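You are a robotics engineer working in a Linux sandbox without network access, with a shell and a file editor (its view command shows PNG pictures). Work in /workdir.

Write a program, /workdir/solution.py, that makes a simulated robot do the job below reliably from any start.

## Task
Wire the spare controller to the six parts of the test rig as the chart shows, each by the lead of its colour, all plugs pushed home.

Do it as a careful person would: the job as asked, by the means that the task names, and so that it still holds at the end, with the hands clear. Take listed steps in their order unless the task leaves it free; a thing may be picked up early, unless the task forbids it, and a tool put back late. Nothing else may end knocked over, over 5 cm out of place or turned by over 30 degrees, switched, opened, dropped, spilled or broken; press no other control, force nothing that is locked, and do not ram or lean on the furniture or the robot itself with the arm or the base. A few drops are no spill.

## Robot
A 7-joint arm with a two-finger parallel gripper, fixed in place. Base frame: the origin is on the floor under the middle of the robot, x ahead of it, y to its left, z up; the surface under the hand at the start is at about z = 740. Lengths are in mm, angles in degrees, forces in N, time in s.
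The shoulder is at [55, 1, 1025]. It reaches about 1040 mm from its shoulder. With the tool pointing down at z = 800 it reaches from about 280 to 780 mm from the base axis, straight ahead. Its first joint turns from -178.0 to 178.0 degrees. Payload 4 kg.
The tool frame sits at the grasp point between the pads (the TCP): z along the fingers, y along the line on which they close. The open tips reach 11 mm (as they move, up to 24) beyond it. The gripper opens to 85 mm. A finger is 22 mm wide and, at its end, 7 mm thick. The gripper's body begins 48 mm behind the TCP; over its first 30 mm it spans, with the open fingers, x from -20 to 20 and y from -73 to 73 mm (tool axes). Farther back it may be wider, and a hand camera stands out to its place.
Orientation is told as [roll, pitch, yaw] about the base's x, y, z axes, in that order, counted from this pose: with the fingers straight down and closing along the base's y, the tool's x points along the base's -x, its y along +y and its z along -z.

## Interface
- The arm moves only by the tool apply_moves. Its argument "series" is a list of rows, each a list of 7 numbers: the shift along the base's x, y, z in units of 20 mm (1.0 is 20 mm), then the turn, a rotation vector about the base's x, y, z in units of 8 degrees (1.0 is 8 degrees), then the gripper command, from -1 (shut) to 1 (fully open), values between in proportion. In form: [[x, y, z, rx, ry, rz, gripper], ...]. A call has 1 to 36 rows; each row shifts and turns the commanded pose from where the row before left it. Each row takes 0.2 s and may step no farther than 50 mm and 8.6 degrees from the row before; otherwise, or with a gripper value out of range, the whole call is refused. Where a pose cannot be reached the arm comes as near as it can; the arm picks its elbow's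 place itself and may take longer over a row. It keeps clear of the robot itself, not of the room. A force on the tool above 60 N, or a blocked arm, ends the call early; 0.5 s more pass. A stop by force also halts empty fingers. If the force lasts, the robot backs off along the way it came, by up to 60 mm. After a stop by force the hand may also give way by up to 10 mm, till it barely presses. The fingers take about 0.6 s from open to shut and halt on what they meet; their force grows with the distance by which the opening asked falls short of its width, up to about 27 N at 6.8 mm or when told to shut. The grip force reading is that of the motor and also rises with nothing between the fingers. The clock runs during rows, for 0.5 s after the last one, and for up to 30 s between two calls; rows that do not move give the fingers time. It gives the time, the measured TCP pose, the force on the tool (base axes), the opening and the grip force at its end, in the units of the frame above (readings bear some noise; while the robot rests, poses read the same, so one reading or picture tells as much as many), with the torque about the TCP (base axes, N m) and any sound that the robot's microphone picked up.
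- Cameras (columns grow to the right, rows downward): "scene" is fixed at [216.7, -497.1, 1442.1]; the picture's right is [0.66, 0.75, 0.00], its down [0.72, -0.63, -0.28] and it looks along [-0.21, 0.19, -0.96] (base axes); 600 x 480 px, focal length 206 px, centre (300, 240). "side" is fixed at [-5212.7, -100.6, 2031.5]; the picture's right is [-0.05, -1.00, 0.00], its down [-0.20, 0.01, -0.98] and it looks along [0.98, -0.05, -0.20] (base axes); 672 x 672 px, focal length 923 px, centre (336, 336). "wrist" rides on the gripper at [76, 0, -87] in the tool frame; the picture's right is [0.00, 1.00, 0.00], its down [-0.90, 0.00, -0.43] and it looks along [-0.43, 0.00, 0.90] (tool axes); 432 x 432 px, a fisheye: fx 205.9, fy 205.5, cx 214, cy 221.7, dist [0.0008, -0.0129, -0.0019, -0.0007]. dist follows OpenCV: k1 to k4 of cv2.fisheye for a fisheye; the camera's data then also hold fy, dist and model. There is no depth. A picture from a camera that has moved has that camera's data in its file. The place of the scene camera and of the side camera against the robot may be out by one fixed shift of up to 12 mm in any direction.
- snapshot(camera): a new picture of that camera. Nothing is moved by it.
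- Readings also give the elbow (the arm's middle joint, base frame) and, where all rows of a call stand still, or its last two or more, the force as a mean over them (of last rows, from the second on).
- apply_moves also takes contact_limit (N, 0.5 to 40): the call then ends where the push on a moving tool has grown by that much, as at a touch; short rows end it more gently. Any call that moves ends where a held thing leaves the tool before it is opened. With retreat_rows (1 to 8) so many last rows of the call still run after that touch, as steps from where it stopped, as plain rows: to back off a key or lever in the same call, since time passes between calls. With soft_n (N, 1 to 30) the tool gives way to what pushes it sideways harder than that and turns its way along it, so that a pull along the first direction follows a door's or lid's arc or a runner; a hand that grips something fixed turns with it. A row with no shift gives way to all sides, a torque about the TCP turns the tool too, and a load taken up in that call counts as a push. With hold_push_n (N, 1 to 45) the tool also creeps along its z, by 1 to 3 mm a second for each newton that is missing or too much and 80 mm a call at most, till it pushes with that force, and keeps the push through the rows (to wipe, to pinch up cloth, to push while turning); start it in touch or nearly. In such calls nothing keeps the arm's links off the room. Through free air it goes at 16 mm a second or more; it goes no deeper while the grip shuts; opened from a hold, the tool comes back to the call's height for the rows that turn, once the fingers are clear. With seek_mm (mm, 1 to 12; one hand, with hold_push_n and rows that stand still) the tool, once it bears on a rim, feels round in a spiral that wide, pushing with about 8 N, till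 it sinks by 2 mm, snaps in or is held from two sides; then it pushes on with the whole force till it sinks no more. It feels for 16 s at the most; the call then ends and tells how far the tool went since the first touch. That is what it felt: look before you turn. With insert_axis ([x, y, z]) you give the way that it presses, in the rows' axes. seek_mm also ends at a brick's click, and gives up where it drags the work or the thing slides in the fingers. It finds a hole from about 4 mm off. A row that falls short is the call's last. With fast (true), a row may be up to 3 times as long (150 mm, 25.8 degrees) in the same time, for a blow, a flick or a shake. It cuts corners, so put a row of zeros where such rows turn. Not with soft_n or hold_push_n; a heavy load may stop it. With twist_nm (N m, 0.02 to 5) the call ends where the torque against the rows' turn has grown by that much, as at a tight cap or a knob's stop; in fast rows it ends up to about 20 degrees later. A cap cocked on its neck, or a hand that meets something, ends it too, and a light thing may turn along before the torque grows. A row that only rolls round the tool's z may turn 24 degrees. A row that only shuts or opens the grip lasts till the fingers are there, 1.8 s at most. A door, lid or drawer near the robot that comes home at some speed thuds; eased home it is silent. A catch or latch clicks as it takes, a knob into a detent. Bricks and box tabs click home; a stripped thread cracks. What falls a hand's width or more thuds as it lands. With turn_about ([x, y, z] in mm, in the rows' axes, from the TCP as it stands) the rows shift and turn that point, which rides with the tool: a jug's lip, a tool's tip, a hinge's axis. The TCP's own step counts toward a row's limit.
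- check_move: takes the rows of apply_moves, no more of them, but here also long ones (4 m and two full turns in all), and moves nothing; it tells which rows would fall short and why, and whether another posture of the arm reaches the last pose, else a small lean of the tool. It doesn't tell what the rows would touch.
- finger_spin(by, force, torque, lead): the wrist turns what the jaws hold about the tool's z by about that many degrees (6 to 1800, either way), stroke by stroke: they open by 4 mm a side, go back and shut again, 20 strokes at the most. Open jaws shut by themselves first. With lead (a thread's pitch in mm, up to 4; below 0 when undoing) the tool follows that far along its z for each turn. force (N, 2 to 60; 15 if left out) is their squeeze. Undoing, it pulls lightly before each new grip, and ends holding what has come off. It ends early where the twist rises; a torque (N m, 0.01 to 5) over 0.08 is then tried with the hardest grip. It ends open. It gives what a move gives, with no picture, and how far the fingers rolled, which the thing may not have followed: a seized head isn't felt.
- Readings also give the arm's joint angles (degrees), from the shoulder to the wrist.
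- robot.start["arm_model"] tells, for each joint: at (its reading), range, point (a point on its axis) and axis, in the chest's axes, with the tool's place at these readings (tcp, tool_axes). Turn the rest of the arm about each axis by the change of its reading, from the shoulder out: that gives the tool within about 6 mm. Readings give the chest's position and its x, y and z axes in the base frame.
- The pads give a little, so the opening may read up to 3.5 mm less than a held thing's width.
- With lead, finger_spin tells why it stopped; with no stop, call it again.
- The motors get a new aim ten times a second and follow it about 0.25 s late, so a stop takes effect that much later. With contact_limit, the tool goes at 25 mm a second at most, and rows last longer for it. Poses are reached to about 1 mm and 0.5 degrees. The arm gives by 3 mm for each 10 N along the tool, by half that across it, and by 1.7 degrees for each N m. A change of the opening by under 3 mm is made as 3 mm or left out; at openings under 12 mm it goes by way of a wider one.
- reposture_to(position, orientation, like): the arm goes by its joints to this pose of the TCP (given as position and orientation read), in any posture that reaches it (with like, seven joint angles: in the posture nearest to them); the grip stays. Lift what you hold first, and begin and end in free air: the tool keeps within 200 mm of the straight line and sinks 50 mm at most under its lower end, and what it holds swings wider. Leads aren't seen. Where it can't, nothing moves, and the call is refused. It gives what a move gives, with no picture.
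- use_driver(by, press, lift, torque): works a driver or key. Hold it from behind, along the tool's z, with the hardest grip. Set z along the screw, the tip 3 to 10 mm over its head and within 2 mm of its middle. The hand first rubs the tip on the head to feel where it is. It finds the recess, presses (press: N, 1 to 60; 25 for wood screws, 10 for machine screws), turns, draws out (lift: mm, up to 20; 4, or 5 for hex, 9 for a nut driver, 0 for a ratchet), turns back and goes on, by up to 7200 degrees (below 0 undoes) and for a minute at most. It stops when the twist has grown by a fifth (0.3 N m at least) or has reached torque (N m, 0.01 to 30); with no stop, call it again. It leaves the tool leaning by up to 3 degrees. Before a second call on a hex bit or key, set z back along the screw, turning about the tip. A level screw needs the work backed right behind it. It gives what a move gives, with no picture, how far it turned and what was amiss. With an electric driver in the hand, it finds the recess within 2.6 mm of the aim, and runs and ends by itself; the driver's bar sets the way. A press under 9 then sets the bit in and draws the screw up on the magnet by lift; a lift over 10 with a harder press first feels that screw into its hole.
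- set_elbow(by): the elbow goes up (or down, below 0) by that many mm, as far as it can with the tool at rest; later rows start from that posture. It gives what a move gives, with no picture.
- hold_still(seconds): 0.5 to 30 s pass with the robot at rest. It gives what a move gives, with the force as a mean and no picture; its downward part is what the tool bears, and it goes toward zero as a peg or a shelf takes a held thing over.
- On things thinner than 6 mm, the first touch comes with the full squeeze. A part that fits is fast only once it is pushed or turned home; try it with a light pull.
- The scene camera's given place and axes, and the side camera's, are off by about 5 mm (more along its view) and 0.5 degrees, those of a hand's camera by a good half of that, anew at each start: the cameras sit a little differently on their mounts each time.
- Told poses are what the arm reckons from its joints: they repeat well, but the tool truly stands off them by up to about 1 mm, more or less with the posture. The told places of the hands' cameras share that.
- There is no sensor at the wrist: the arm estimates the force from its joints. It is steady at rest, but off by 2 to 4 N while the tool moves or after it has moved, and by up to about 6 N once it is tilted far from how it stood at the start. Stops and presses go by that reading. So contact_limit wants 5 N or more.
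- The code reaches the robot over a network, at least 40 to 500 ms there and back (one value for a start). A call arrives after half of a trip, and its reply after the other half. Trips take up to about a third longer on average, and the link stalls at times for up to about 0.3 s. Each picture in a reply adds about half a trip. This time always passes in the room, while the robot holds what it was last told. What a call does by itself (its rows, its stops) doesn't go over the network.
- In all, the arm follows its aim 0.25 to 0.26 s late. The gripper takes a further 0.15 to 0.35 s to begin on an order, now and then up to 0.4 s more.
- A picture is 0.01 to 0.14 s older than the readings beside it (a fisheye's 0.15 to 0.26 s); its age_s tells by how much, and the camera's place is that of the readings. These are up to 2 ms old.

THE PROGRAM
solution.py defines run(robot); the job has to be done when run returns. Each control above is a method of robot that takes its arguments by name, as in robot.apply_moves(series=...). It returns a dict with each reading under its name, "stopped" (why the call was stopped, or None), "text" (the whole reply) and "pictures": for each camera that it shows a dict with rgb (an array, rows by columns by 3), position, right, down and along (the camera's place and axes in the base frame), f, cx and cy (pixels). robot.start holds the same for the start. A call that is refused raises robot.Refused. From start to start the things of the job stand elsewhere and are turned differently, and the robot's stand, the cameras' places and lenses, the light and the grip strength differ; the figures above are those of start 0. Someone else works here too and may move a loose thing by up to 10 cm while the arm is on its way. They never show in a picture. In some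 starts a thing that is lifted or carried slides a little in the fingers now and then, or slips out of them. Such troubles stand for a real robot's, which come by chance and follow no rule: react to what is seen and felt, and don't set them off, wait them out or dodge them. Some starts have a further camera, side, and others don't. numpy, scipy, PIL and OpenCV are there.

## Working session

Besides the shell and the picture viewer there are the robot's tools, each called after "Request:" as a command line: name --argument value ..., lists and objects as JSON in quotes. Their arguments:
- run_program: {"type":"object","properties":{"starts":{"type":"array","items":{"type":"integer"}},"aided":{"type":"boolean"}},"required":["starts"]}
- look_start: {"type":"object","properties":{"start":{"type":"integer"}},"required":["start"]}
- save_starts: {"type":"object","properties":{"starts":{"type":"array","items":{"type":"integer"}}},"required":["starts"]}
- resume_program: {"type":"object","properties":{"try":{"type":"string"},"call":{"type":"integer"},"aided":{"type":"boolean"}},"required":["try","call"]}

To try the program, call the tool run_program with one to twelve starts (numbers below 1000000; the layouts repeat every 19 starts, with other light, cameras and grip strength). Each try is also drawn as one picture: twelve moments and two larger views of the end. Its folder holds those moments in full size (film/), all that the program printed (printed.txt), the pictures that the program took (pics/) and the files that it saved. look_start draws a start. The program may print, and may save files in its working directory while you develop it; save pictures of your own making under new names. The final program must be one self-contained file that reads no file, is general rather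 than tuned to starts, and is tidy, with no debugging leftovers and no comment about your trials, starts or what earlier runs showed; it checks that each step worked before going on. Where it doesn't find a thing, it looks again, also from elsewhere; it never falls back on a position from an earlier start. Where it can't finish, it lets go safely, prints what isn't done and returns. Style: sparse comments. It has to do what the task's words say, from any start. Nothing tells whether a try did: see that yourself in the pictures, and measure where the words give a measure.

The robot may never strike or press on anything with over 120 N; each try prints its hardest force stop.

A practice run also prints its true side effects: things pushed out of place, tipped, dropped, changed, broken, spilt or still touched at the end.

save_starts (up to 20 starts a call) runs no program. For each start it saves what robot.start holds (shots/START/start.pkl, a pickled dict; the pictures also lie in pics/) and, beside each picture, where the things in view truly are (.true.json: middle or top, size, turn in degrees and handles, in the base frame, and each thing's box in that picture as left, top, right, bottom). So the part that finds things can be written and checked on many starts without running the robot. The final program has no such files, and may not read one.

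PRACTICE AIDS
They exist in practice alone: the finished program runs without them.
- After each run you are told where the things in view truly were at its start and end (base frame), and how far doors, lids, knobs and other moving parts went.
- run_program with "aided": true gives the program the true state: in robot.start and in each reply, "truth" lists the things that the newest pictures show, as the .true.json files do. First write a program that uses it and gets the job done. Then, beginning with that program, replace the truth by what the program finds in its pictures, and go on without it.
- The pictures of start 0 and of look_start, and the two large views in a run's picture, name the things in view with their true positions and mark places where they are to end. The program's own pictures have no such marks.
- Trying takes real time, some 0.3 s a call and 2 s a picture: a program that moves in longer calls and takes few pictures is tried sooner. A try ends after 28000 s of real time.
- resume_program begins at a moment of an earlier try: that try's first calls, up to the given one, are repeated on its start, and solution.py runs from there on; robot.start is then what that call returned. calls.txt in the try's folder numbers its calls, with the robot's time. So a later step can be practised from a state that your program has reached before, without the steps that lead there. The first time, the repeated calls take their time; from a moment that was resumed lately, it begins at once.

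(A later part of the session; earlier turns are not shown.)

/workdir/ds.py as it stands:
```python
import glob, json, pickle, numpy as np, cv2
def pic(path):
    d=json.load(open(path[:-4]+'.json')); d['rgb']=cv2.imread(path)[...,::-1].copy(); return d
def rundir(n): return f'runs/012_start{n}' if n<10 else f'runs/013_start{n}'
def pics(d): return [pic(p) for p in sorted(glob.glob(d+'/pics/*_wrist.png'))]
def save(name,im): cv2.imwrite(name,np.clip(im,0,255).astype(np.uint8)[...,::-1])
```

Request:
run_program --starts '[90,109,128,95,100,102,104,107,110,97,101,106]'

```text
start 90: the program ran to its end; ended at 1448 s after 785 calls; force stops 0; side effects: none; picture: runs/030_start90/film.png
truly, at the start (base frame, mm): blue lead middle [339.0, 388.0, 743.0]; blue plug middle [303.0, 661.0, 746.0], turned 178.0 degrees; blue plug middle [370.0, 115.0, 746.0], turned -135.0 degrees; red lead middle [235.0, 409.0, 743.0]; red plug middle [235.0, 685.0, 746.0], turned 143.0 degrees; red plug middle [234.0, 133.0, 746.0], turned 150.0 degrees; orange lead middle [493.0, 424.0, 743.0]; orange plug middle [497.0, 700.0, 746.0], turned 58.0 degrees; orange plug middle [489.0, 149.0, 746.0], turned 102.0 degrees; yellow lead middle [349.0, 132.0, 743.0]; yellow plug middle [388.0, 405.0, 746.0], turned 175.0 degrees; yellow plug middle [310.0, -141.0, 746.0], turned 77.0 degrees; green lead middle [446.0, 301.0, 743.0]; green plug middle [476.0, 577.0, 746.0], turned -17.0 degrees; green plug middle [417.0, 25.0, 746.0], turned -175.0 degrees; white lead middle [400.0, 218.0, 743.0]
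truly, at the end (base frame, mm): blue lead middle [449.0, 480.0, 761.0]; blue plug middle [515.0, 567.0, 785.0], turned 31.0 degrees; blue plug middle [515.0, 400.0, 785.0], turned 130.0 degrees; red lead middle [392.0, 507.0, 758.0]; red plug middle [516.0, 356.0, 785.0], turned 134.0 degrees; orange lead middle [437.0, 349.0, 758.0]; orange plug middle [515.0, 477.0, 785.0], turned 72.0 degrees; orange plug middle [516.0, 312.0, 785.0], turned 156.0 degrees; yellow lead middle [385.0, 135.0, 759.0]; yellow plug middle [515.0, 268.0, 784.0], turned 7.0 degrees; yellow plug middle [516.0, 13.0, 785.0], turned -118.0 degrees; green lead middle [445.0, 230.0, 756.0]; green plug middle [518.0, 224.0, 785.0], turned 55.0 degrees; green plug middle [518.0, 103.0, 784.0], turned 82.0 degrees; white lead middle [384.0, 54.0, 757.0]; white plug middle [518.0, 180.0, 785.0], turned 24.0 degrees
Planning anew: there is no room for the fingers.
Planning anew: the fingers shut to 0.0 mm.
Planning anew: the hand met something.
Planning anew: there is no room for the fingers.
Planning anew: there is no room for the fingers.
Planning anew: the fingers shut to 2.9 mm.
Planning anew: there is no room for the fingers.
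All six leads are wired as the chart shows, and every plug is home.

start 109: the program ran to its end; ended at 1805 s after 909 calls; force stops 0; side effects: wire orange lead b on the floor; picture: runs/030_start109/film.png
truly, at the start (base frame, mm): blue lead middle [339.0, 388.0, 743.0]; blue plug middle [303.0, 661.0, 746.0], turned 178.0 degrees; blue plug middle [370.0, 115.0, 746.0], turned -135.0 degrees; red lead middle [235.0, 409.0, 743.0]; red plug middle [235.0, 685.0, 746.0], turned 143.0 degrees; red plug middle [234.0, 133.0, 746.0], turned 150.0 degrees; orange lead middle [493.0, 424.0, 743.0]; orange plug middle [497.0, 700.0, 746.0], turned 58.0 degrees; orange plug middle [489.0, 149.0, 746.0], turned 102.0 degrees; yellow lead middle [349.0, 132.0, 743.0]; yellow plug middle [388.0, 405.0, 746.0], turned 175.0 degrees; yellow plug middle [310.0, -141.0, 746.0], turned 77.0 degrees; green lead middle [446.0, 301.0, 743.0]; green plug middle [476.0, 577.0, 746.0], turned -17.0 degrees; green plug middle [417.0, 25.0, 746.0], turned -175.0 degrees; white lead middle [400.0, 218.0, 743.0]
truly, at the end (base frame, mm): blue lead middle [379.0, 496.0, 757.0]; blue plug middle [515.0, 567.0, 785.0], turned -65.0 degrees; blue plug middle [515.0, 400.0, 785.0], turned -157.0 degrees; red lead middle [391.0, 507.0, 761.0]; red plug middle [515.0, 657.0, 785.0], turned 88.0 degrees; red plug middle [516.0, 356.0, 785.0], turned 117.0 degrees; yellow lead middle [384.0, 137.0, 760.0]; yellow plug middle [516.0, 268.0, 785.0], turned 58.0 degrees; yellow plug middle [515.0, 13.0, 784.0], turned 172.0 degrees; green lead middle [400.0, 146.0, 756.0]; green plug middle [518.0, 224.0, 785.0], turned 47.0 degrees; green plug middle [518.0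, 103.0, 785.0], turned 126.0 degrees; white lead middle [407.0, 72.0, 770.0]; white plug middle [518.0, 180.0, 785.0], turned -7.0 degrees; white plug middle [518.0, -77.0, 785.0], turned 169.0 degrees
Planning anew: there is no room for the fingers.
Planning anew: the fingers shut to 0.0 mm.
Planning anew: there is no room for the fingers.
Planning anew: there is no room for the fingers.
Planning anew: the plug is not to be seen there.
Planning anew: the hand met something.
Planning anew: there is no room for the fingers.
Planning anew: there is no room for the fingers.
Planning anew: there is no room for the fingers.
Planning anew: there is no room for the fingers.
Planning anew: there is no room for the fingers.
Planning anew: no loose lead is in sight.
Planning anew: no loose lead is in sight.
Planning anew: no loose lead is in sight.
Planning anew: no loose lead is in sight.
Planning anew: no loose lead is in sight.
Planning anew: no loose lead is in sight.
Planning anew: no loose lead is in sight.
Planning anew: no loose lead is in sight.
Planning anew: no loose lead is in sight.
Planning anew: no loose lead is in sight.
Planning anew: no loose lead is in sight.
Planning anew: no loose lead is in sight.
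Planning anew: no loose lead is in sight.
Planning anew: no loose lead is in sight.
Planning anew: no loose lead is in sight.
Planning anew: no loose lead is in sight.
Planning anew: no loose lead is in sight.
Planning anew: no loose lead is in sight.
Planning anew: no loose lead is in sight.
Planning anew: no loose lead is in sight.
Planning anew: no loose lead is in sight.
Planning anew: no loose lead is in sight.
Planning anew: no loose lead is in sight.
Planning anew: no loose lead is in sight.
Planning anew: no loose lead is in sight.
Planning anew: no loose lead is in sight.
Not done: the blue plug for port 1 may not be home.
Not done: the blue plug for fan may not be home.
Not done: the red plug for port 2 may not be home.
Not done: the orange plug for port 3 is not in.
Not done: the orange plug for igniter is not in.
Not done: the yellow plug for port 4 may not be home.
Not done: the yellow plug for auger may not be home.
Not done: the green plug for port 5 may not be home.
Not done: the green plug for pit sensor may not be home.
Not done: the white plug for port 6 may not be home.
Not done: the white plug for meat probe may not be home.

start 128: the program ran to its end; ended at 1255 s after 797 calls; force stops 0; side effects: none; picture: runs/030_start128/film.png
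truly, at the start (base frame, mm): blue lead middle [339.0, 388.0, 743.0]; blue plug middle [303.0, 661.0, 746.0], turned 178.0 degrees; blue plug middle [370.0, 115.0, 746.0], turned -135.0 degrees; red lead middle [235.0, 409.0, 743.0]; red plug middle [235.0, 685.0, 746.0], turned 143.0 degrees; red plug middle [234.0, 133.0, 746.0], turned 150.0 degrees; orange lead middle [493.0, 424.0, 743.0]; orange plug middle [497.0, 700.0, 746.0], turned 58.0 degrees; orange plug middle [489.0, 149.0, 746.0], turned 102.0 degrees; yellow lead middle [349.0, 132.0, 743.0]; yellow plug middle [388.0, 405.0, 746.0], turned 175.0 degrees; yellow plug middle [310.0, -141.0, 746.0], turned 77.0 degrees; green lead middle [446.0, 301.0, 743.0]; green plug middle [476.0, 577.0, 746.0], turned -17.0 degrees; green plug middle [417.0, 25.0, 746.0], turned -175.0 degrees; white lead middle [400.0, 218.0, 743.0]
truly, at the end (base frame, mm): blue lead middle [380.0, 498.0, 757.0]; blue plug middle [516.0, 567.0, 785.0], turned 83.0 degrees; blue plug middle [515.0, 400.0, 785.0], turned -163.0 degrees; red lead middle [391.0, 506.0, 761.0]; red plug middle [515.0, 657.0, 786.0], turned 103.0 degrees; red plug middle [515.0, 356.0, 784.0], turned 167.0 degrees; orange lead middle [414.0, 327.0, 758.0]; orange plug middle [515.0, 477.0, 784.0], turned -82.0 degrees; orange plug middle [515.0, 312.0, 784.0], turned -133.0 degrees; yellow lead middle [385.0, 136.0, 758.0]; yellow plug middle [515.0, 268.0, 784.0], turned -21.0 degrees; yellow plug middle [516.0, 13.0, 785.0], turned 178.0 degrees; green lead middle [432.0, 231.0, 759.0]; green plug middle [518.0, 224.0, 785.0], turned 81.0 degrees; green plug middle [518.0, 103.0, 785.0], turned -99.0 degrees; white lead middle [399.0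, 21.0, 756.0]
Planning anew: there is no room for the fingers.
Planning anew: the plug is not to be seen there.
Planning anew: the plug is not to be seen there.
Planning anew: there is no room for the fingers.
Planning anew: there is no room for the fingers.
Planning anew: there is no room for the fingers.
All six leads are wired as the chart shows, and every plug is home.

start 95: the program ran to its end; ended at 925 s after 605 calls; force stops 0; side effects: none; picture: runs/030_start95/film.png
truly, at the start (base frame, mm): blue lead middle [406.0, -422.0, 743.0]; blue plug middle [681.0, -420.0, 746.0], turned 101.0 degrees; blue plug middle [130.0, -425.0, 746.0], turned 88.0 degrees; red lead middle [443.0, -225.0, 743.0]; red plug middle [717.0, -257.0, 746.0], turned 10.0 degrees; red plug middle [168.0, -197.0, 746.0], turned 25.0 degrees; orange lead middle [325.0, -368.0, 743.0]; orange plug middle [601.0, -361.0, 746.0], turned 26.0 degrees; orange plug middle [49.0, -375.0, 746.0], turned -4.0 degrees; yellow lead middle [137.0, -306.0, 743.0]; yellow plug middle [400.0, -251.0, 746.0], turned -85.0 degrees; yellow plug middle [-134.0, -317.0, 746.0], turned 100.0 degrees; green lead middle [215.0, -430.0, 743.0]; green plug middle [489.0, -472.0, 746.0], turned 63.0 degrees; green plug middle [-62.0, -416.0, 746.0], turned 47.0 degrees; white lead middle [176.0, -266.0, 743.0]
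truly, at the end (base frame, mm): blue lead middle [464.0, -331.0, 757.0]; blue plug middle [567.0, -466.0, 785.0], turned -11.0 degrees; blue plug middle [400.0, -466.0, 785.0], turned 55.0 degrees; red lead middle [506.0, -341.0, 761.0]; red plug middle [657.0, -466.0, 785.0], turned 3.0 degrees; red plug middle [356.0, -466.0, 785.0], turned 146.0 degrees; orange lead middle [395.0, -331.0, 758.0]; orange plug middle [477.0, -466.0, 785.0], turned -34.0 degrees; orange plug middle [312.0, -466.0, 785.0], turned 103.0 degrees; yellow lead middle [132.0, -335.0, 760.0]; yellow plug middle [268.0, -466.0, 784.0], turned -133.0 degrees; yellow plug middle [13.0, -466.0, 785.0], turned 105.0 degrees; green lead middle [160.0, -326.0, 757.0]; green plug middle [224.0, -468.0, 785.0], turned -9.0 degrees; green plug middle [103.0, -468.0, 785.0], turned 35.0 degrees; white lead middle [52.0, -333.0, 760.0]
Planning anew: the fingers shut to 0.8 mm.
Planning anew: the hand met something.
Planning anew: there is no room for the fingers.
Planning anew: there is no room for the fingers.
All six leads are wired as the chart shows, and every plug is home.

start 100: the program ran to its end; ended at 1212 s after 674 calls; force stops 0; side effects: none; picture: runs/030_start100/film.png
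truly, at the start (base frame, mm): blue lead middle [440.0, 406.0, 743.0]; blue plug middle [385.0, 677.0, 746.0], turned 96.0 degrees; blue plug middle [495.0, 136.0, 746.0], turned -175.0 degrees; red lead middle [255.0, 236.0, 743.0]; red plug middle [252.0, 512.0, 746.0], turned 144.0 degrees; red plug middle [258.0, -40.0, 746.0], turned 151.0 degrees; orange lead middle [408.0, 316.0, 743.0]; orange plug middle [371.0, 590.0, 746.0], turned 110.0 degrees; orange plug middle [445.0, 43.0, 746.0], turned 93.0 degrees; yellow lead middle [332.0, 157.0, 743.0]; yellow plug middle [295.0, 430.0, 746.0], turned 25.0 degrees; yellow plug middle [383.0, -113.0, 746.0], turned -140.0 degrees; green lead middle [499.0, 289.0, 743.0]; green plug middle [494.0, 567.0, 746.0], turned 8.0 degrees; green plug middle [503.0, 11.0, 746.0], turned 171.0 degrees; white lead middle [364.0, 85.0, 743.0]
truly, at the end (base frame, mm): blue lead middle [380.0, 458.0, 757.0]; blue plug middle [515.0, 350.0, 784.0], turned -169.0 degrees; red lead middle [390.0, 460.0, 760.0]; red plug middle [515.0, 306.0, 785.0], turned -175.0 degrees; orange lead middle [384.0, 322.0, 757.0]; orange plug middle [515.0, 428.0, 784.0], turned 28.0 degrees; orange plug middle [515.0, 262.0, 784.0], turned 134.0 degrees; yellow lead middle [386.0, 97.0, 759.0]; yellow plug middle [516.0, 218.0, 785.0], turned -50.0 degrees; yellow plug middle [516.0, -37.0, 784.0], turned 177.0 degrees; green lead middle [452.0, 187.0, 757.0]; green plug middle [518.0, 174.0, 785.0], turned 39.0 degrees; green plug middle [518.0, 53.0, 785.0], turned 90.0 degrees; white lead middle [393.0, 19.0, 757.0]; white plug middle [518.0, 130.0, 785.0], turned 21.0 degrees; white plug middle [518.0, -127.0, 784.0], turned -140.0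 degrees
Planning anew: the fingers shut to 0.0 mm.
Planning anew: the fingers shut to 0.0 mm.
Planning anew: there is no room for the fingers.
Planning anew: there is no room for the fingers.
All six leads are wired as the chart shows, and every plug is home.

start 102: the program ran to its end; ended at 1100 s after 645 calls; force stops 0; side effects: none; picture: runs/030_start102/film.png
truly, at the start (base frame, mm): blue lead middle [502.0, 292.0, 743.0]; blue plug middle [519.0, 17.0, 746.0], turned 157.0 degrees; red lead middle [400.0, 204.0, 743.0]; red plug middle [403.0, 479.0, 746.0], turned 143.0 degrees; red plug middle [397.0, -72.0, 746.0], turned 149.0 degrees; orange lead middle [643.0, 311.0, 743.0]; orange plug middle [654.0, 586.0, 746.0], turned 169.0 degrees; orange plug middle [628.0, 35.0, 746.0], turned 75.0 degrees; yellow lead middle [440.0, 160.0, 743.0]; yellow plug middle [437.0, 436.0, 746.0], turned 23.0 degrees; yellow plug middle [444.0, -116.0, 746.0], turned 149.0 degrees; green lead middle [622.0, 191.0, 743.0]; green plug middle [625.0, 468.0, 746.0], turned 23.0 degrees; green plug middle [605.0, -86.0, 746.0], turned 161.0 degrees; white lead middle [489.0, 106.0, 743.0]; white plug middle [480.0, 384.0, 746.0], turned 8.0 degrees
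truly, at the end (base frame, mm): blue lead middle [532.0, 407.0, 756.0]; blue plug middle [665.0, 467.0, 785.0], turned 50.0 degrees; blue plug middle [665.0, 300.0, 784.0], turned -169.0 degrees; red lead middle [542.0, 407.0, 761.0]; red plug middle [666.0, 256.0, 785.0], turned -147.0 degrees; orange lead middle [538.0, 257.0, 758.0]; orange plug middle [665.0, 377.0, 785.0], turned 63.0 degrees; orange plug middle [665.0, 212.0, 784.0], turned 171.0 degrees; yellow lead middle [534.0, 44.0, 760.0]; yellow plug middle [666.0, 168.0, 784.0], turned 48.0 degrees; yellow plug middle [666.0, -87.0, 785.0], turned -142.0 degrees; green lead middle [529.0, 82.0, 758.0]; green plug middle [668.0, 124.0, 785.0], turned 39.0 degrees; green plug middle [668.0, 3.0, 784.0], turned -167.0 degrees; white lead middle [563.0, -88.0, 757.0]; white plug middle [668.0, 80.0, 784.0], turned 36.0 degrees
Planning anew: the plug is not to be seen there.
Planning anew: the fingers shut to 0.0 mm.
Planning anew: the plug is not to be seen there.
Planning anew: there is no room for the fingers.
All six leads are wired as the chart shows, and every plug is home.

start 104: the program ran to its end; ended at 1236 s after 728 calls; force stops 0; side effects: none; picture: runs/030_start104/film.png
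truly, at the start (base frame, mm): blue lead middle [331.0, 436.0, 743.0]; blue plug middle [348.0, 711.0, 746.0], turned 90.0 degrees; blue plug middle [313.0, 161.0, 746.0], turned 150.0 degrees; red lead middle [269.0, 360.0, 743.0]; red plug middle [302.0, 634.0, 746.0], turned 129.0 degrees; red plug middle [237.0, 86.0, 746.0], turned 133.0 degrees; orange lead middle [484.0, 494.0, 743.0]; orange plug middle [490.0, 769.0, 746.0], turned 107.0 degrees; yellow lead middle [277.0, 275.0, 743.0]; yellow plug middle [267.0, 550.0, 746.0], turned -92.0 degrees; yellow plug middle [273.0, -1.0, 746.0], turned 121.0 degrees; green lead middle [393.0, 332.0, 743.0]; green plug middle [378.0, 55.0, 746.0], turned 172.0 degrees; white lead middle [420.0, 187.0, 743.0]; white plug middle [471.0, 460.0, 746.0], turned -5.0 degrees; white plug middle [369.0, -86.0, 746.0], turned 165.0 degrees
truly, at the end (base frame, mm): blue lead middle [379.0, 536.0, 756.0]; blue plug middle [515.0, 450.0, 784.0], turned 138.0 degrees; red lead middle [394.0, 545.0, 759.0]; red plug middle [515.0, 406.0, 784.0], turned 139.0 degrees; orange lead middle [426.0, 375.0, 758.0]; orange plug middle [515.0, 527.0, 784.0], turned 3.0 degrees; orange plug middle [516.0, 362.0, 785.0], turned 134.0 degrees; yellow lead middle [384.0, 199.0, 762.0]; yellow plug middle [515.0, 318.0, 784.0], turned 148.0 degrees; yellow plug middle [515.0, 63.0, 784.0], turned 52.0 degrees; green lead middle [455.0, 141.0, 758.0]; green plug middle [518.0, 274.0, 785.0], turned 51.0 degrees; green plug middle [518.0, 153.0, 785.0], turned -104.0 degrees; white lead middle [393.0, 127.0, 757.0]; white plug middle [518.0, 230.0, 785.0], turned 2.0 degrees; white plug middle [518.0, -27.0, 785.0], turned -178.0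 degrees
Planning anew: there is no room for the fingers.
Planning anew: there is no room for the fingers.
Planning anew: there is no room for the fingers.
Planning anew: the fingers shut to 0.7 mm.
All six leads are wired as the chart shows, and every plug is home.

start 107: the program ran to its end; ended at 1914 s after 1103 calls; force stops 0; side effects: none; picture: runs/030_start107/film.png
truly, at the start (base frame, mm): blue lead middle [272.0, -476.0, 743.0]; blue plug middle [543.0, -516.0, 746.0], turned -21.0 degrees; blue plug middle [-2.0, -465.0, 746.0], turned -18.0 degrees; red lead middle [394.0, -265.0, 743.0]; red plug middle [670.0, -278.0, 746.0], turned 51.0 degrees; red plug middle [119.0, -252.0, 746.0], turned 57.0 degrees; orange lead middle [361.0, -481.0, 743.0]; orange plug middle [630.0, -471.0, 746.0], turned -101.0 degrees; orange plug middle [89.0, -503.0, 746.0], turned -92.0 degrees; yellow lead middle [217.0, -291.0, 743.0]; yellow plug middle [493.0, -299.0, 746.0], turned -69.0 degrees; green lead middle [303.0, -390.0, 743.0]; green plug middle [580.0, -391.0, 746.0], turned -86.0 degrees; green plug middle [24.0, -388.0, 746.0], turned 84.0 degrees; white lead middle [369.0, -338.0, 743.0]; white plug middle [647.0, -349.0, 746.0], turned -86.0 degrees
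truly, at the end (base frame, mm): blue lead middle [497.0, -396.0, 761.0]; blue plug middle [617.0, -516.0, 785.0], turned 180.0 degrees; blue plug middle [450.0, -516.0, 785.0], turned 176.0 degrees; red lead middle [512.0, -412.0, 765.0]; red plug middle [406.0, -516.0, 785.0], turned 18.0 degrees; orange lead middle [478.0, -390.0, 760.0]; orange plug middle [527.0, -516.0, 785.0], turned -50.0 degrees; orange plug middle [362.0, -516.0, 784.0], turned 52.0 degrees; yellow lead middle [200.0, -384.0, 758.0]; yellow plug middle [318.0, -516.0, 784.0], turned -54.0 degrees; yellow plug middle [63.0, -516.0, 785.0], turned 29.0 degrees; green lead middle [282.0, -407.0, 762.0]; green plug middle [274.0, -518.0, 785.0], turned -37.0 degrees; green plug middle [153.0, -518.0, 784.0], turned 174.0 degrees; white lead middle [119.0, -429.0, 756.0]; white plug middle [230.0, -518.0, 785.0], turned -3.0 degrees
Planning anew: there is no room for the fingers.
Planning anew: the plug is not to be seen there.
Planning anew: the plug is not to be seen there.
Planning anew: the plug is not to be seen there.
Planning anew: there is no room for the fingers.
Planning anew: there is no room for the fingers.
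Planning anew: the plug is not to be seen there.
Planning anew: there is no room for the fingers.
Planning anew: the fingers shut to 0.0 mm.
Planning anew: the fingers shut to 0.0 mm.
Planning anew: there is no room for the fingers.
Planning anew: there is no room for the fingers.
All six leads are wired as the chart shows, and every plug is home.

start 110: the program ran to its end; ended at 953 s after 587 calls; force stops 0; side effects: none; picture: runs/030_start110/film.png
truly, at the start (base frame, mm): blue lead middle [498.0, 317.0, 743.0]; blue plug middle [441.0, 583.0, 746.0], turned -179.0 degrees; blue plug middle [553.0, 52.0, 746.0], turned 7.0 degrees; red lead middle [426.0, 228.0, 743.0]; red plug middle [442.0, 503.0, 746.0], turned 3.0 degrees; red plug middle [409.0, -48.0, 746.0], turned 135.0 degrees; orange lead middle [585.0, 154.0, 743.0]; orange plug middle [591.0, 430.0, 746.0], turned 105.0 degrees; orange plug middle [579.0, -121.0, 746.0], turned 84.0 degrees; yellow lead middle [383.0, -12.0, 743.0]; yellow plug middle [378.0, 264.0, 746.0], turned 23.0 degrees; yellow plug middle [389.0, -288.0, 746.0], turned 149.0 degrees; green lead middle [497.0, 174.0, 743.0]; green plug middle [496.0, 449.0, 746.0], turned -9.0 degrees; green plug middle [493.0, -103.0, 746.0], turned -171.0 degrees; white lead middle [465.0, 18.0, 743.0]
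truly, at the end (base frame, mm): blue lead middle [486.0, 366.0, 756.0]; blue plug middle [616.0, 417.0, 785.0], turned 44.0 degrees; blue plug middle [616.0, 251.0, 785.0], turned 175.0 degrees; red lead middle [492.0, 355.0, 760.0]; red plug middle [615.0, 508.0, 785.0], turned -37.0 degrees; red plug middle [615.0, 206.0, 784.0], turned 166.0 degrees; orange lead middle [506.0, 188.0, 762.0]; orange plug middle [615.0, 327.0, 785.0], turned 106.0 degrees; orange plug middle [615.0, 162.0, 784.0], turned 142.0 degrees; yellow lead middle [484.0, -8.0, 761.0]; yellow plug middle [616.0, 118.0, 785.0], turned 59.0 degrees; yellow plug middle [616.0, -137.0, 784.0], turned 176.0 degrees; green lead middle [495.0, 6.0, 759.0]; green plug middle [618.0, 74.0, 785.0], turned 50.0 degrees; green plug middle [618.0, -47.0, 785.0], turned 82.0 degrees; white lead middle [507.0, -138.0, 759.0]
Planning anew: the fingers shut to 0.0 mm.
Planning anew: there is no room for the fingers.
All six leads are wired as the chart shows, and every plug is home.

start 97: the program ran to its end; ended at 1091 s after 664 calls; force stops 0; side effects: none; picture: runs/030_start97/film.png
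truly, at the start (base frame, mm): blue lead middle [456.0, 332.0, 743.0]; blue plug middle [413.0, 603.0, 746.0], turned -166.0 degrees; blue plug middle [466.0, 58.0, 749.0], turned 8.0 degrees; red lead middle [406.0, 277.0, 743.0]; red plug middle [455.0, 548.0, 746.0], turned -101.0 degrees; red plug middle [361.0, 5.0, 746.0], turned 172.0 degrees; orange lead middle [521.0, 204.0, 743.0]; orange plug middle [536.0, 480.0, 746.0], turned 93.0 degrees; orange plug middle [504.0, -71.0, 746.0], turned 24.0 degrees; yellow lead middle [327.0, 46.0, 743.0]; yellow plug middle [342.0, 321.0, 746.0], turned 19.0 degrees; yellow plug middle [311.0, -229.0, 746.0], turned 145.0 degrees; green lead middle [468.0, 96.0, 743.0]; green plug middle [441.0, 371.0, 746.0], turned 13.0 degrees; green plug middle [499.0, -179.0, 746.0], turned -164.0 degrees; white lead middle [496.0, 19.0, 744.0]
truly, at the end (base frame, mm): blue lead middle [427.0, 389.0, 759.0]; blue plug middle [566.0, 467.0, 785.0], turned 2.0 degrees; blue plug middle [566.0, 300.0, 784.0], turned 137.0 degrees; red lead middle [443.0, 403.0, 759.0]; red plug middle [566.0, 256.0, 784.0], turned -175.0 degrees; orange lead middle [434.0, 307.0, 757.0]; orange plug middle [566.0, 377.0, 785.0], turned 7.0 degrees; orange plug middle [566.0, 212.0, 784.0], turned 166.0 degrees; yellow lead middle [434.0, 42.0, 760.0]; yellow plug middle [566.0, 168.0, 785.0], turned -31.0 degrees; yellow plug middle [566.0, -87.0, 785.0], turned 101.0 degrees; green lead middle [439.0, 16.0, 759.0]; green plug middle [568.0, 124.0, 785.0], turned -70.0 degrees; green plug middle [568.0, 3.0, 785.0], turned -143.0 degrees; white lead middle [438.0, -42.0, 757.0]; white plug middle [568.0, 80.0, 784.0], turned -1.0 degrees
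Planning anew: there is no room for the fingers.
Planning anew: the hand met something.
Planning anew: the plug is not to be seen there.
All six leads are wired as the chart shows, and every plug is home.

start 101: the program ran to its end; ended at 2465 s after 1328 calls; force stops 0; side effects: none; picture: runs/030_start101/film.png
truly, at the start (base frame, mm): blue lead middle [376.0, 276.0, 743.0]; blue plug middle [387.0, 552.0, 746.0], turned 79.0 degrees; blue plug middle [365.0, 1.0, 746.0], turned 156.0 degrees; red lead middle [296.0, 273.0, 743.0]; red plug middle [325.0, 545.0, 746.0], turned 172.0 degrees; red plug middle [264.0, 2.0, 746.0], turned 18.0 degrees; orange lead middle [475.0, 356.0, 743.0]; orange plug middle [465.0, 631.0, 746.0], turned 53.0 degrees; orange plug middle [482.0, 81.0, 746.0], turned 103.0 degrees; yellow lead middle [326.0, 190.0, 743.0]; yellow plug middle [286.0, 457.0, 746.0], turned 28.0 degrees; yellow plug middle [295.0, -79.0, 746.0], turned 162.0 degrees; green lead middle [385.0, 168.0, 743.0]; green plug middle [402.0, 445.0, 746.0], turned 2.0 degrees; green plug middle [369.0, -110.0, 746.0], turned 171.0 degrees; white lead middle [443.0, 123.0, 743.0]
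truly, at the end (base frame, mm): blue lead middle [378.0, 443.0, 756.0]; blue plug middle [515.0, 517.0, 785.0], turned -13.0 degrees; blue plug middle [515.0, 351.0, 784.0], turned 133.0 degrees; red lead middle [392.0, 462.0, 760.0]; red plug middle [515.0, 607.0, 785.0], turned 87.0 degrees; red plug middle [515.0, 306.0, 784.0], turned 179.0 degrees; orange lead middle [444.0, 299.0, 775.0]; orange plug middle [516.0, 262.0, 785.0], turned 90.0 degrees; orange plug middle [515.0, 428.0, 785.0], turned 156.0 degrees; yellow lead middle [412.0, 139.0, 760.0]; yellow plug middle [515.0, 218.0, 784.0], turned 11.0 degrees; yellow plug middle [516.0, -37.0, 785.0], turned 146.0 degrees; green lead middle [419.0, 191.0, 762.0]; green plug middle [518.0, 174.0, 785.0], turned 80.0 degrees; green plug middle [518.0, 53.0, 785.0], turned -159.0 degrees; white lead middle [386.0, -8.0, 756.0]
Planning anew: there is no room for the fingers.
Planning anew: there is no room for the fingers.
Planning anew: there is no room for the fingers.
Planning anew: there is no room for the fingers.
Planning anew: the fingers shut to 6.5 mm.
Planning anew: the fingers shut to 0.0 mm.
Planning anew: the plug is not to be seen there.
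Planning anew: the plug is not to be seen there.
Planning anew: the plug is not to be seen there.
Planning anew: the hand met something.
Planning anew: the fingers shut to 0.0 mm.
Planning anew: the plug is not to be seen there.
Planning anew: there is no room for the fingers.
Planning anew: there is no room for the fingers.
Planning anew: there is no room for the fingers.
All six leads are wired as the chart shows, and every plug is home.

start 106: the program ran to its end; ended at 928 s after 604 calls; force stops 0; side effects: none; picture: runs/030_start106/film.png
truly, at the start (base frame, mm): blue lead middle [464.0, 200.0, 743.0]; blue plug middle [462.0, 476.0, 746.0], turned 73.0 degrees; blue plug middle [468.0, -76.0, 746.0], turned 130.0 degrees; red lead middle [448.0, 407.0, 743.0]; red plug middle [446.0, 682.0, 746.0], turned 135.0 degrees; red plug middle [450.0, 131.0, 746.0], turned 155.0 degrees; orange lead middle [552.0, 377.0, 743.0]; orange plug middle [520.0, 651.0, 746.0], turned 122.0 degrees; yellow lead middle [441.0, 103.0, 743.0]; yellow plug middle [446.0, 377.0, 746.0], turned 4.0 degrees; yellow plug middle [471.0, -171.0, 746.0], turned 155.0 degrees; green lead middle [516.0, 203.0, 743.0]; green plug middle [500.0, 480.0, 746.0], turned 8.0 degrees; green plug middle [531.0, -75.0, 746.0], turned 178.0 degrees; white lead middle [385.0, 274.0, 743.0]; white plug middle [421.0, 550.0, 746.0], turned 12.0 degrees
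truly, at the end (base frame, mm): blue lead middle [490.0, 430.0, 756.0]; blue plug middle [615.0, 517.0, 785.0], turned 21.0 degrees; blue plug middle [615.0, 350.0, 784.0], turned -146.0 degrees; red lead middle [490.0, 451.0, 759.0]; red plug middle [616.0, 306.0, 785.0], turned -143.0 degrees; orange lead middle [487.0, 383.0, 759.0]; orange plug middle [615.0, 427.0, 784.0], turned 64.0 degrees; orange plug middle [616.0, 262.0, 784.0], turned -99.0 degrees; yellow lead middle [486.0, 79.0, 757.0]; yellow plug middle [616.0, 218.0, 785.0], turned 30.0 degrees; yellow plug middle [616.0, -37.0, 785.0], turned -128.0 degrees; green lead middle [476.0, 120.0, 759.0]; green plug middle [618.0, 174.0, 785.0], turned 42.0 degrees; green plug middle [618.0, 53.0, 785.0], turned -136.0 degrees; white lead middle [483.0, 0.0, 761.0]; white plug middle [618.0, 130.0, 785.0], turned -67.0 degrees
Planning anew: the fingers shut to 0.8 mm.
Planning anew: there is no room for the fingers.
Planning anew: there is no room for the fingers.
All six leads are wired as the chart shows, and every plug is home.
```

```bash
cd /workdir; cat sm.py sv.py pv.py; cut -c1-220 runs/030_start109/log.txt | head -120
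```

```text
"""sm.py rundir [from] [to]: one line per step"""
import sys,re,os
d=sys.argv[1]
p=d+'/log.txt' if os.path.exists(d+'/log.txt') else d+'/printed.txt'
t=open(p).read()
steps=re.split(r'\nT ',t)
print(steps[0].strip()[:200])
lo=float(sys.argv[2]) if len(sys.argv)>2 else 0; hi=float(sys.argv[3]) if len(sys.argv)>3 else 1e9
chk=[]
k=-1
for s in steps[1:]:
    L=[l.strip() for l in s.strip().split('\n')]
    tm=float(L[0].split()[0])
    if ' check ' not in L[0]: k+=1
    if not lo<=tm<=hi: continue
    if ' check ' in L[0] and 'TROUBLE' not in s:
        m=re.search(r'press (\S+) \[.*?\] (\[.*\])',s); chk.append(L[0].split(' check ')[1].replace(' ','')[:5]+':'+m[1]+(m[2] if m[2]!='[]' else '')); continue
    if chk: print('  checks',' '.join(chk)); chk=[]
    out=[]
    for l in L:
        l=re.sub(r"[',]",'',l); l=re.sub(r'\s+',' ',l); l=re.sub(r'(-?\d+)\.(?=[ \]])',r'\1',l)
        if l.startswith('nose') or l.startswith('settled') or l.startswith('no ') or l.startswith('drag at') or l.startswith('['): continue
        if l.startswith('pinch'): l=' '.join(l.split()[:2])
        if l.startswith('close'): l='close '+re.sub(r'close \[\w+ ','',l)
        if l.startswith('push'): l=re.sub(r'\] \[[-\d. ]+\] ','] ',l)
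        if l.startswith('detour'): l='detour'
        if l.startswith('drag plan'):
            m=re.match(r'drag plan (\S+) \[ ?(.*?)\] \[\[.*?\] (\S+) \S+ (\S+)\] \[\[ ?(.*?)\] (\S+)',l)
            if m: l=f'drag {m[1]} at({m[2]}) roll{m[4]} to({m[5]}) yaw {m[3]}>{m[6]}'
        l=l.replace(' hidden []','')
        out.append(l)
    print(f'#{k}',' | '.join(out))
if chk: print('  checks',' '.join(chk))
"""sv.py rundir [every] : survey maps of a run -> v/a.png"""
import sys,re
from lib0 import *
from ds import *
d=sys.argv[1]
import os; t=open(d+('/log.txt' if os.path.exists(d+'/log.txt') else '/printed.txt')).read()
m=re.search(r'rig \[(.*?)\] (\S+) mount \[(.*?)\]',t)
o=np.array(m[1].split(),float); f=Frame(o[0],o[1],float(m[2])); mount=np.array(m[3].split(),float)
files=sorted(glob.glob(d+'/pics/*_wrist.json'),key=lambda p:int(p.split('/')[-1].split('_')[0]))
S=[p for p in files[5:] if abs(json.load(open(p))['position'][2]-1020)<6]
G=[S[i:i+3] for i in range(0,len(S)-2,3)]
sel=eval(sys.argv[2]) if len(sys.argv)>2 else range(len(G))
sc=float(sys.argv[3]) if len(sys.argv)>3 else 1.8
ims=[]
for k in sel:
    pts=grid(np.arange(30,-325,-sc),np.arange(540,-470,-sc),4)
    best=np.zeros(pts.shape[:2]); out=np.zeros(pts.shape)
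    for p in G[k]:
        v=View(pic(p[:-5]+'.png'),f,mount); w=(v.sample(pts,v.open)>0.9)/np.linalg.norm(pts-v.at,axis=2)
        m=w>best; out[m]=v.sample(pts)[m]*1.25; best[m]=w[m]
    out=np.ascontiguousarray(out); cv2.putText(out,f'{k} #{G[k][0].split("/")[-1][:4]}',(5,out.shape[0]-8),0,0.6,(255,255,0),1)
    ims.append(out)
c=max(1,1750//ims[0].shape[1])
while len(ims)%c: ims.append(ims[0]*0)
save('v/a.png',np.vstack([np.hstack(ims[i:i+c]) for i in range(0,len(ims),c)]))
"""pv.py rundir first last [cols] : wrist pictures -> v/a.png"""
import sys
from ds import *
d=sys.argv[1]; a,b=int(sys.argv[2]),int(sys.argv[3]); c=int(sys.argv[4]) if len(sys.argv)>4 else 4
F=[p for p in sorted(glob.glob(d+'/pics/*_wrist.png'),key=lambda p:int(p.split('/')[-1].split('_')[0])) if a<=int(p.split('/')[-1].split('_')[0])<=b]
ims=[]
for p in F:
    im=np.ascontiguousarray(np.clip(pic(p)['rgb'][:330]*1.25,0,255).astype(np.uint8)); cv2.putText(im,p.split('/')[-1].split('_')[0],(3,18),0,0.6,(255,255,0),1); ims.append(im)
while len(ims)%c: ims.append(ims[0]*0)
save('v/a.png',np.vstack([np.hstack(ims[i:i+c]) for i in range(0,len(ims),c)]))
   rig [528.9 289.3 740. ] -0.1 mount [ 2.3  1.4  4.1 -0.3  0.1 -0.1] [12, 10, 7, 8] shoulder [-463. -288.  285.]
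   
T 68.0 orange port 3 ['orange', '[ -40.7 -142.4    6. ]', -91.1, 0.0] False  hidden []
   rake [-42.7 -77.8   2. ] ['[-40.9 -77.8  24.7]', 0.0, 40.0, 0.0]
   down [-0.3  0.2  0. ] [-0.   0.7  0.3]
   raked [-61.    0.1   0.1] [0.5 0.  0.2]
   
T 101.1 orange port 3 ['orange', '[ -93.7 -142.     6. ]', -88.5, 0.0] True  hidden []
   close ['orange', '[ -93.5 -142.7    6.1]', -89.6, 0.7] 0.01
   settled ['orange', '[ -93.5 -142.8    6. ]', -89.4, 0.0]
   way False 1480
   way True 1056
   TROUBLE Blocked('there is no room for the fingers') None []
   
T 137.2 orange port 3 ['orange', '[ -93.9 -142.6    6. ]', -89.9, 0.0] False  hidden ['white']
   drag plan 281 [ -59.9   82.8    2.  -108.5    4. ] ['[-63.2  83.9  26.5]', 71.5, 0.0, -8.0] ['[-223.5  157.8   29.3]', 107.5, 0.0, 0.0] [-120.1  -51.     6. ]
   drag at [ 1.9 -0.6  0. ] 0.0
   pinch 0.0 24.7 [-0.8  0.7  0.7] [ 0.1  1.7 -0.6]
   TROUBLE Blocked('the fingers shut to 0.0 mm') None []
   
T 168.2 orange port 3 ['orange', '[ -93.7 -142.4    6. ]', -88.7, 0.0] True  hidden []
   close ['orange', '[ -93.7 -142.6    6.3]', -89.4, -0.3] 0.02
   settled ['orange', '[ -93.6 -142.8    6. ]', -89.6, 0.0]
   way False 1080
   way True 832
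   TROUBLE Blocked('there is no room for the fingers') None []
   
T 201.6 orange port 3 ['orange', '[ -93.4 -142.7    6. ]', -89.1, 0.0] False  hidden []
   drag plan 218 [ -93.4 -142.7    6.   -89.1   12. ] ['[ -93.4 -142.7   24.6]', -89.1, 0.0, 0.0] ['[-215.7  -74.7   29.3]', -38.0, 0.0, 0.0] [-215.7  -74.7    6. ]
   drag at [-0.4  2.2  0. ] -0.67
   pinch 11.9 29.5 [0.2 0.4 1.5] [ 2.1 -0.5  1.3]
   
T 248.4 green port 5 ['green', '[-54.4 284.9   6. ]', 78.4, 0.0] True  hidden []
   close ['green', '[-55.7 285.1   6.3]', 80.0, 2.2] 0.0
   settled ['green', '[-55.7 285.4   6. ]', 79.5, 0.0]
   way False 1288
   way True None
   TROUBLE Blocked('there is no room for the fingers') None []
   
T 277.8 green pit sensor ['green', '[-114.3 -262.7    6. ]', -90.7, 0.0] True  hidden []
   close ['green', '[-114.1 -262.3    6.6]', -91.6, 1.8] 1.0
   TROUBLE Blocked('the plug is not to be seen there') None []
   
T 314.6 green port 5 ['green', '[-55.7 285.4   6. ]', 79.8, 0.0] False  hidden []
   drag plan 72 [-66.4 237.9   2.   78.1   4. ] ['[-69.7 238.6  26.5]', 78.1, 0.0, -8.0] ['[-136.3  116.6   29.3]', 65.2, 0.0, 0.0] [-113.4  159.9    6. ]
   drag at [ 2.  -0.4  0. ] 0.0
   pinch 2.6 29.5 [ 0.4 -0.3  0.6] [ 1.  -0.8  0.8]
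   TROUBLE Stuck('the hand met something') None []
   
T 360.9 white port 6 ['white', '[-43.9 183.8   6. ]', 52.2, 0.0] True  hidden []
   close ['white', '[-43.1 184.1   4. ]', 50.4, 3.0] 0.1
   settled ['white', '[-44.4 183.4   6. ]', 49.7, 0.0]
   way False 2128
   way True None
   TROUBLE Blocked('there is no room for the fingers') None []
   
T 394.9 white meat probe ['white', '[-192.4 -339.8    6. ]', -104.9, 0.0] True  hidden []
   close ['white', '[-192.1 -340.7    5.7]', -105.1, 1.5] 0.08
   settled ['white', '[-192.1 -340.6    6. ]', -105.2, 0.0]
   way False 776
   way True 160
   pinch 11.9 29.5 [-0.2  0.2  0.6] [ 1.3  1.1 -0.3]
   nose [-16.4   1.1  28.4] ['[-191.1 -332.3   31. ]', -104.9, 10.3, 0.1]
   hole meat probe 0.0 [-0.   0.5 -0. ]
   push [ 2.2  0.6 -1. ] [ 1.5  0.1 -2.8] True
   
T 458.0 white port 6 ['white', '[-60.3 117.3   6. ]', 60.0, 0.0] True  hidden []
   close ['white', '[-60.6 118.3   4.2]', 57.6, 1.9] 0.1
   settled ['white', '[-61.6 117.4   6. ]', 57.0, 0.0]
   way False 1936
   way True 1080
   TROUBLE Blocked('there is no room for the fingers') None []
   
T 487.6 white port 6 ['white', '[-60.8 117.1   6. ]', 57.7, 0.0] False  hidden []
   drag plan 118 [-107.7   -8.2    2.    77.7    4. ] ['[-107.7   -8.2   24.6]', 77.7, 0.0, 0.0] ['[-114.3 -148.    29.3]', 87.3, 0.0, 0.0] [-94.9 -12.4   6. ]
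   drag at [0. 0. 0.] 0.0
   pinch 3.3 29.6 [-0.2 -0.2  0.1] [0.9 1.3 0.8]
   
T 534.5 white port 6 ['white', '[-81.6 -18.    6. ]', 66.1, 0.0] True  hidden ['orange']
   close ['white', '[-82.3 -18.2   5.6]', 65.5, 1.9] 0.08
   settled ['white', '[-82.5 -18.5   6. ]', 65.3, 0.0]
   way False 1272
   way True 384
   TROUBLE Blocked('there is no room for the fingers') None []
   
T 572.0 white port 6 ['white', '[-81.1 -18.9   6. ]', 65.4, 0.0] False  hidden ['orange']
   drag plan 109 [-129.8 -159.2    2.    50.7    4. ] ['[-129.8 -159.2   24.6]', 50.7, 0.0, 0.0] ['[-198.2 -368.3   29.3]', 50.7, 0.0, 0.0] [-150.6 -222.9    6. ]
   drag at [0. 0. 0.] 0.0
   pinch 2.6 29.4 [0.3 0.6 0.4] [1.5 1.  0.1]
   
T 622.6 white port 6 ['white', '[-146.1 -198.     6. ]', 32.1, 0.0] True  hidden ['orange']
   close ['white', '[-147.1 -198.3    8.9]', 30.5, 6.6] 0.14
   settled ['white', '[-146.  -197.3    6.8]', 30.8, 3.6]
   way False None
   way True None
   TROUBLE Blocked('there is no room for the fingers') None []
   
T 658.8 white port 6 ['white', '[-145.6 -197.2    6. ]', 32.0, 0.0] False  hidden ['orange']
   drag plan 101 [-241.7 -317.8    2.    47.     4. ] ['[-239.2 -320.2   26.5]', -133.0, 0.0, -8.0] ['[-190.1 -426.2   29.3]', -103.7, 0.0, 0.0] [-175.6 -265.8    6. ]
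   drag at [0. 0. 0.] 0.0
   pinch 3.3 29.4 [0.3 0.8 0.2] [1.7 0.8 0.7]
   
T 711.3 white port 6 ['white', '[-185.  -199.9    6. ]', 68.2, 0.0] True  hidden ['red', 'green']
   close ['white', '[-185.4 -198.5    3.8]', 68.1, 3.6] 0.05
   settled ['white', '[-185.8 -200.1    6. ]', 69.0, 0.0]
   way False 1928
   way True 1552
   TROUBLE Blocked('there is no room for the fingers') None []
   
T 749.3 white port 6 ['white', '[-184.8 -199.8    6. ]', 68.5, 0.0] False  hidden []
   drag plan 144 [-253.1 -366.9    2.    49.6    4. ] ['[-250.4 -369.1   26.5]', -130.4, 0.0, -8.0] ['[-105.  -427.5   29.3]', -86.0, 0.0, 0.0] [-174.5 -256.     6. ]
   drag at [-0.8  0.6  0. ] -5.0
   pinch 2.6 29.9 [ 0.3 -0.1  0.1] [2.6 0.8 2.2]
   
T 800.1 white port 6 ['white', '[-160.8 -243.5    6. ]', 64.8, 0.0] True  hidden ['orange']
   close ['white', '[-161.6 -243.5    4.9]', 63.0, 3.6] 0.09
   settled ['white', '[-161.7 -244.2    6. ]', 63.6, 0.0]
   way False 8
   pinch 11.9 30.2 [-0.2 -0.1  0.5] [1.9 0.8 0.7]
   nose [-16.   -0.7  27.3] ['[-166.4 -252.2   28.4]', 63.9, 14.6, -0.1]
```

```bash
cd /workdir; python3 sm.py runs/030_start109 790 1560 | cut -c1-330; python3 sv.py runs/030_start109 "[4,5,8,10,12,13,14,15,16,17,18,19]" 2.3
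```

```text
rig [528.9 289.3 740. ] -0.1 mount [ 2.3  1.4  4.1 -0.3  0.1 -0.1] [12, 10, 7, 8] shoulder [-463. -288.  285.]
#18 800.1 white port 6 [white [-160.8 -243.5 6 ] 64.8 0.0] True hidden [orange] | close [-161.6 -243.5 4.9] 63.0 3.6] 0.09 | way False 8 | pinch 11.9 | hole port 6 0.0 [ 0.1 0.3 -0 ] | push [-0.6 0.7 -0.8] True
#19 858.3 green port 5 [green [-115.8 165.6 6 ] 79.8 0.0] True hidden [red] | close [-116.2 165.4 6.7] 82.2 2.7] 0.0 | way False 0 | pinch 11.9 | hole port 5 0.0 [-0.4 0.4 -0 ] | push [ 0.4 0.4 -0.8] True
#20 915.5 green pit sensor [green [-113.2 -442.7 6 ] -93.5 0.0] True hidden [red] | close [-112.1 -443.9 6.1] -93.0 0.5] 0.06 | way False 0 | pinch 11.9 | hole pit sensor 0.0 [-0.1 0.6 -0 ] | push [ 0.9 0.4 -1 ] True
#21 975.5 yellow port 4 [yellow [-147.6 112 6 ] 84.9 0.0] True hidden [red orange] | close [-149 112.1 5.9] 85.1 -0.0] 0.01 | way False 0 | pinch 11.9 | hole port 4 0.0 [-0.3 0.4 -0 ] | push [0.1 0.4 0.1] True
#22 1035.3 yellow auger [yellow [-162.8 -449.1 6 ] -69.9 0.0] True hidden [red] | close [-162 -449.9 6 ] -70.4 1.0] 0.01 | way False 0 | pinch 11.9 | hole auger 0.0 [ 0.1 0.6 -0 ] | push [ 0.8 0.6 -0.8] True
#23 1089.8 blue fan [blue [-227.4 369.5 6 ] 97.9 0.0] True hidden [red] | close [-228.4 368.6 5.9] 97.6 0.9] 0.0 | way False 0 | pinch 11.9 | hole fan 0.0 [-1.4 1 -0 ] | push [ 0.4 0.6 -0.3] True
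#24 1148.3 blue port 1 [blue [-207.9 -188.6 6 ] -90.6 0.0] False fenced hidden [red] | drag 102 at(-190.9 -38.9 2 -97.9 4 ) roll0.0 to(-211.1 119.8 29.3) yaw -97.9>-88.2 | pinch 3.6
#25 1196.6 blue port 1 [blue [-249.1 -33.9 6 ] -80.2 0.0] True | close [-248.6 -34.5 6.7] -79.4 0.8] 0.0 | way False 0 | pinch 11.9 | hole port 1 0.0 [-0.5 1 -0 ] | push [ 0.8 0.5 -0.4] True
#26 1259.8 red port 2 [red [-295.3 -156.2 6 ] -84.6 0.0] True | close [-294.9 -156.9 7.1] -84.9 2.0] 0.0 | way False 0 | pinch 11.9 | hole port 2 0.0 [-0.2 0.8 -0 ] | push [ 0.2 0.6 -1 ] True
#27 1324.5 red battery [red [-292.3 450.4 6 ] 81.7 0.0] True | close [-293.7 448.9 5.7] 80.5 1.1] 0.0 | way False 0 | pinch 11.9 | hole battery 12.0 [-1.8 1 -0 ] | push [ 0.9 0.4 -0.3] True | TROUBLE Stuck(no loose lead is in sight) None [thud thud] | TROUBLE Stuck(no loose lead is in sight) None [thud thud] | TROUBLE Stuck(no l
```

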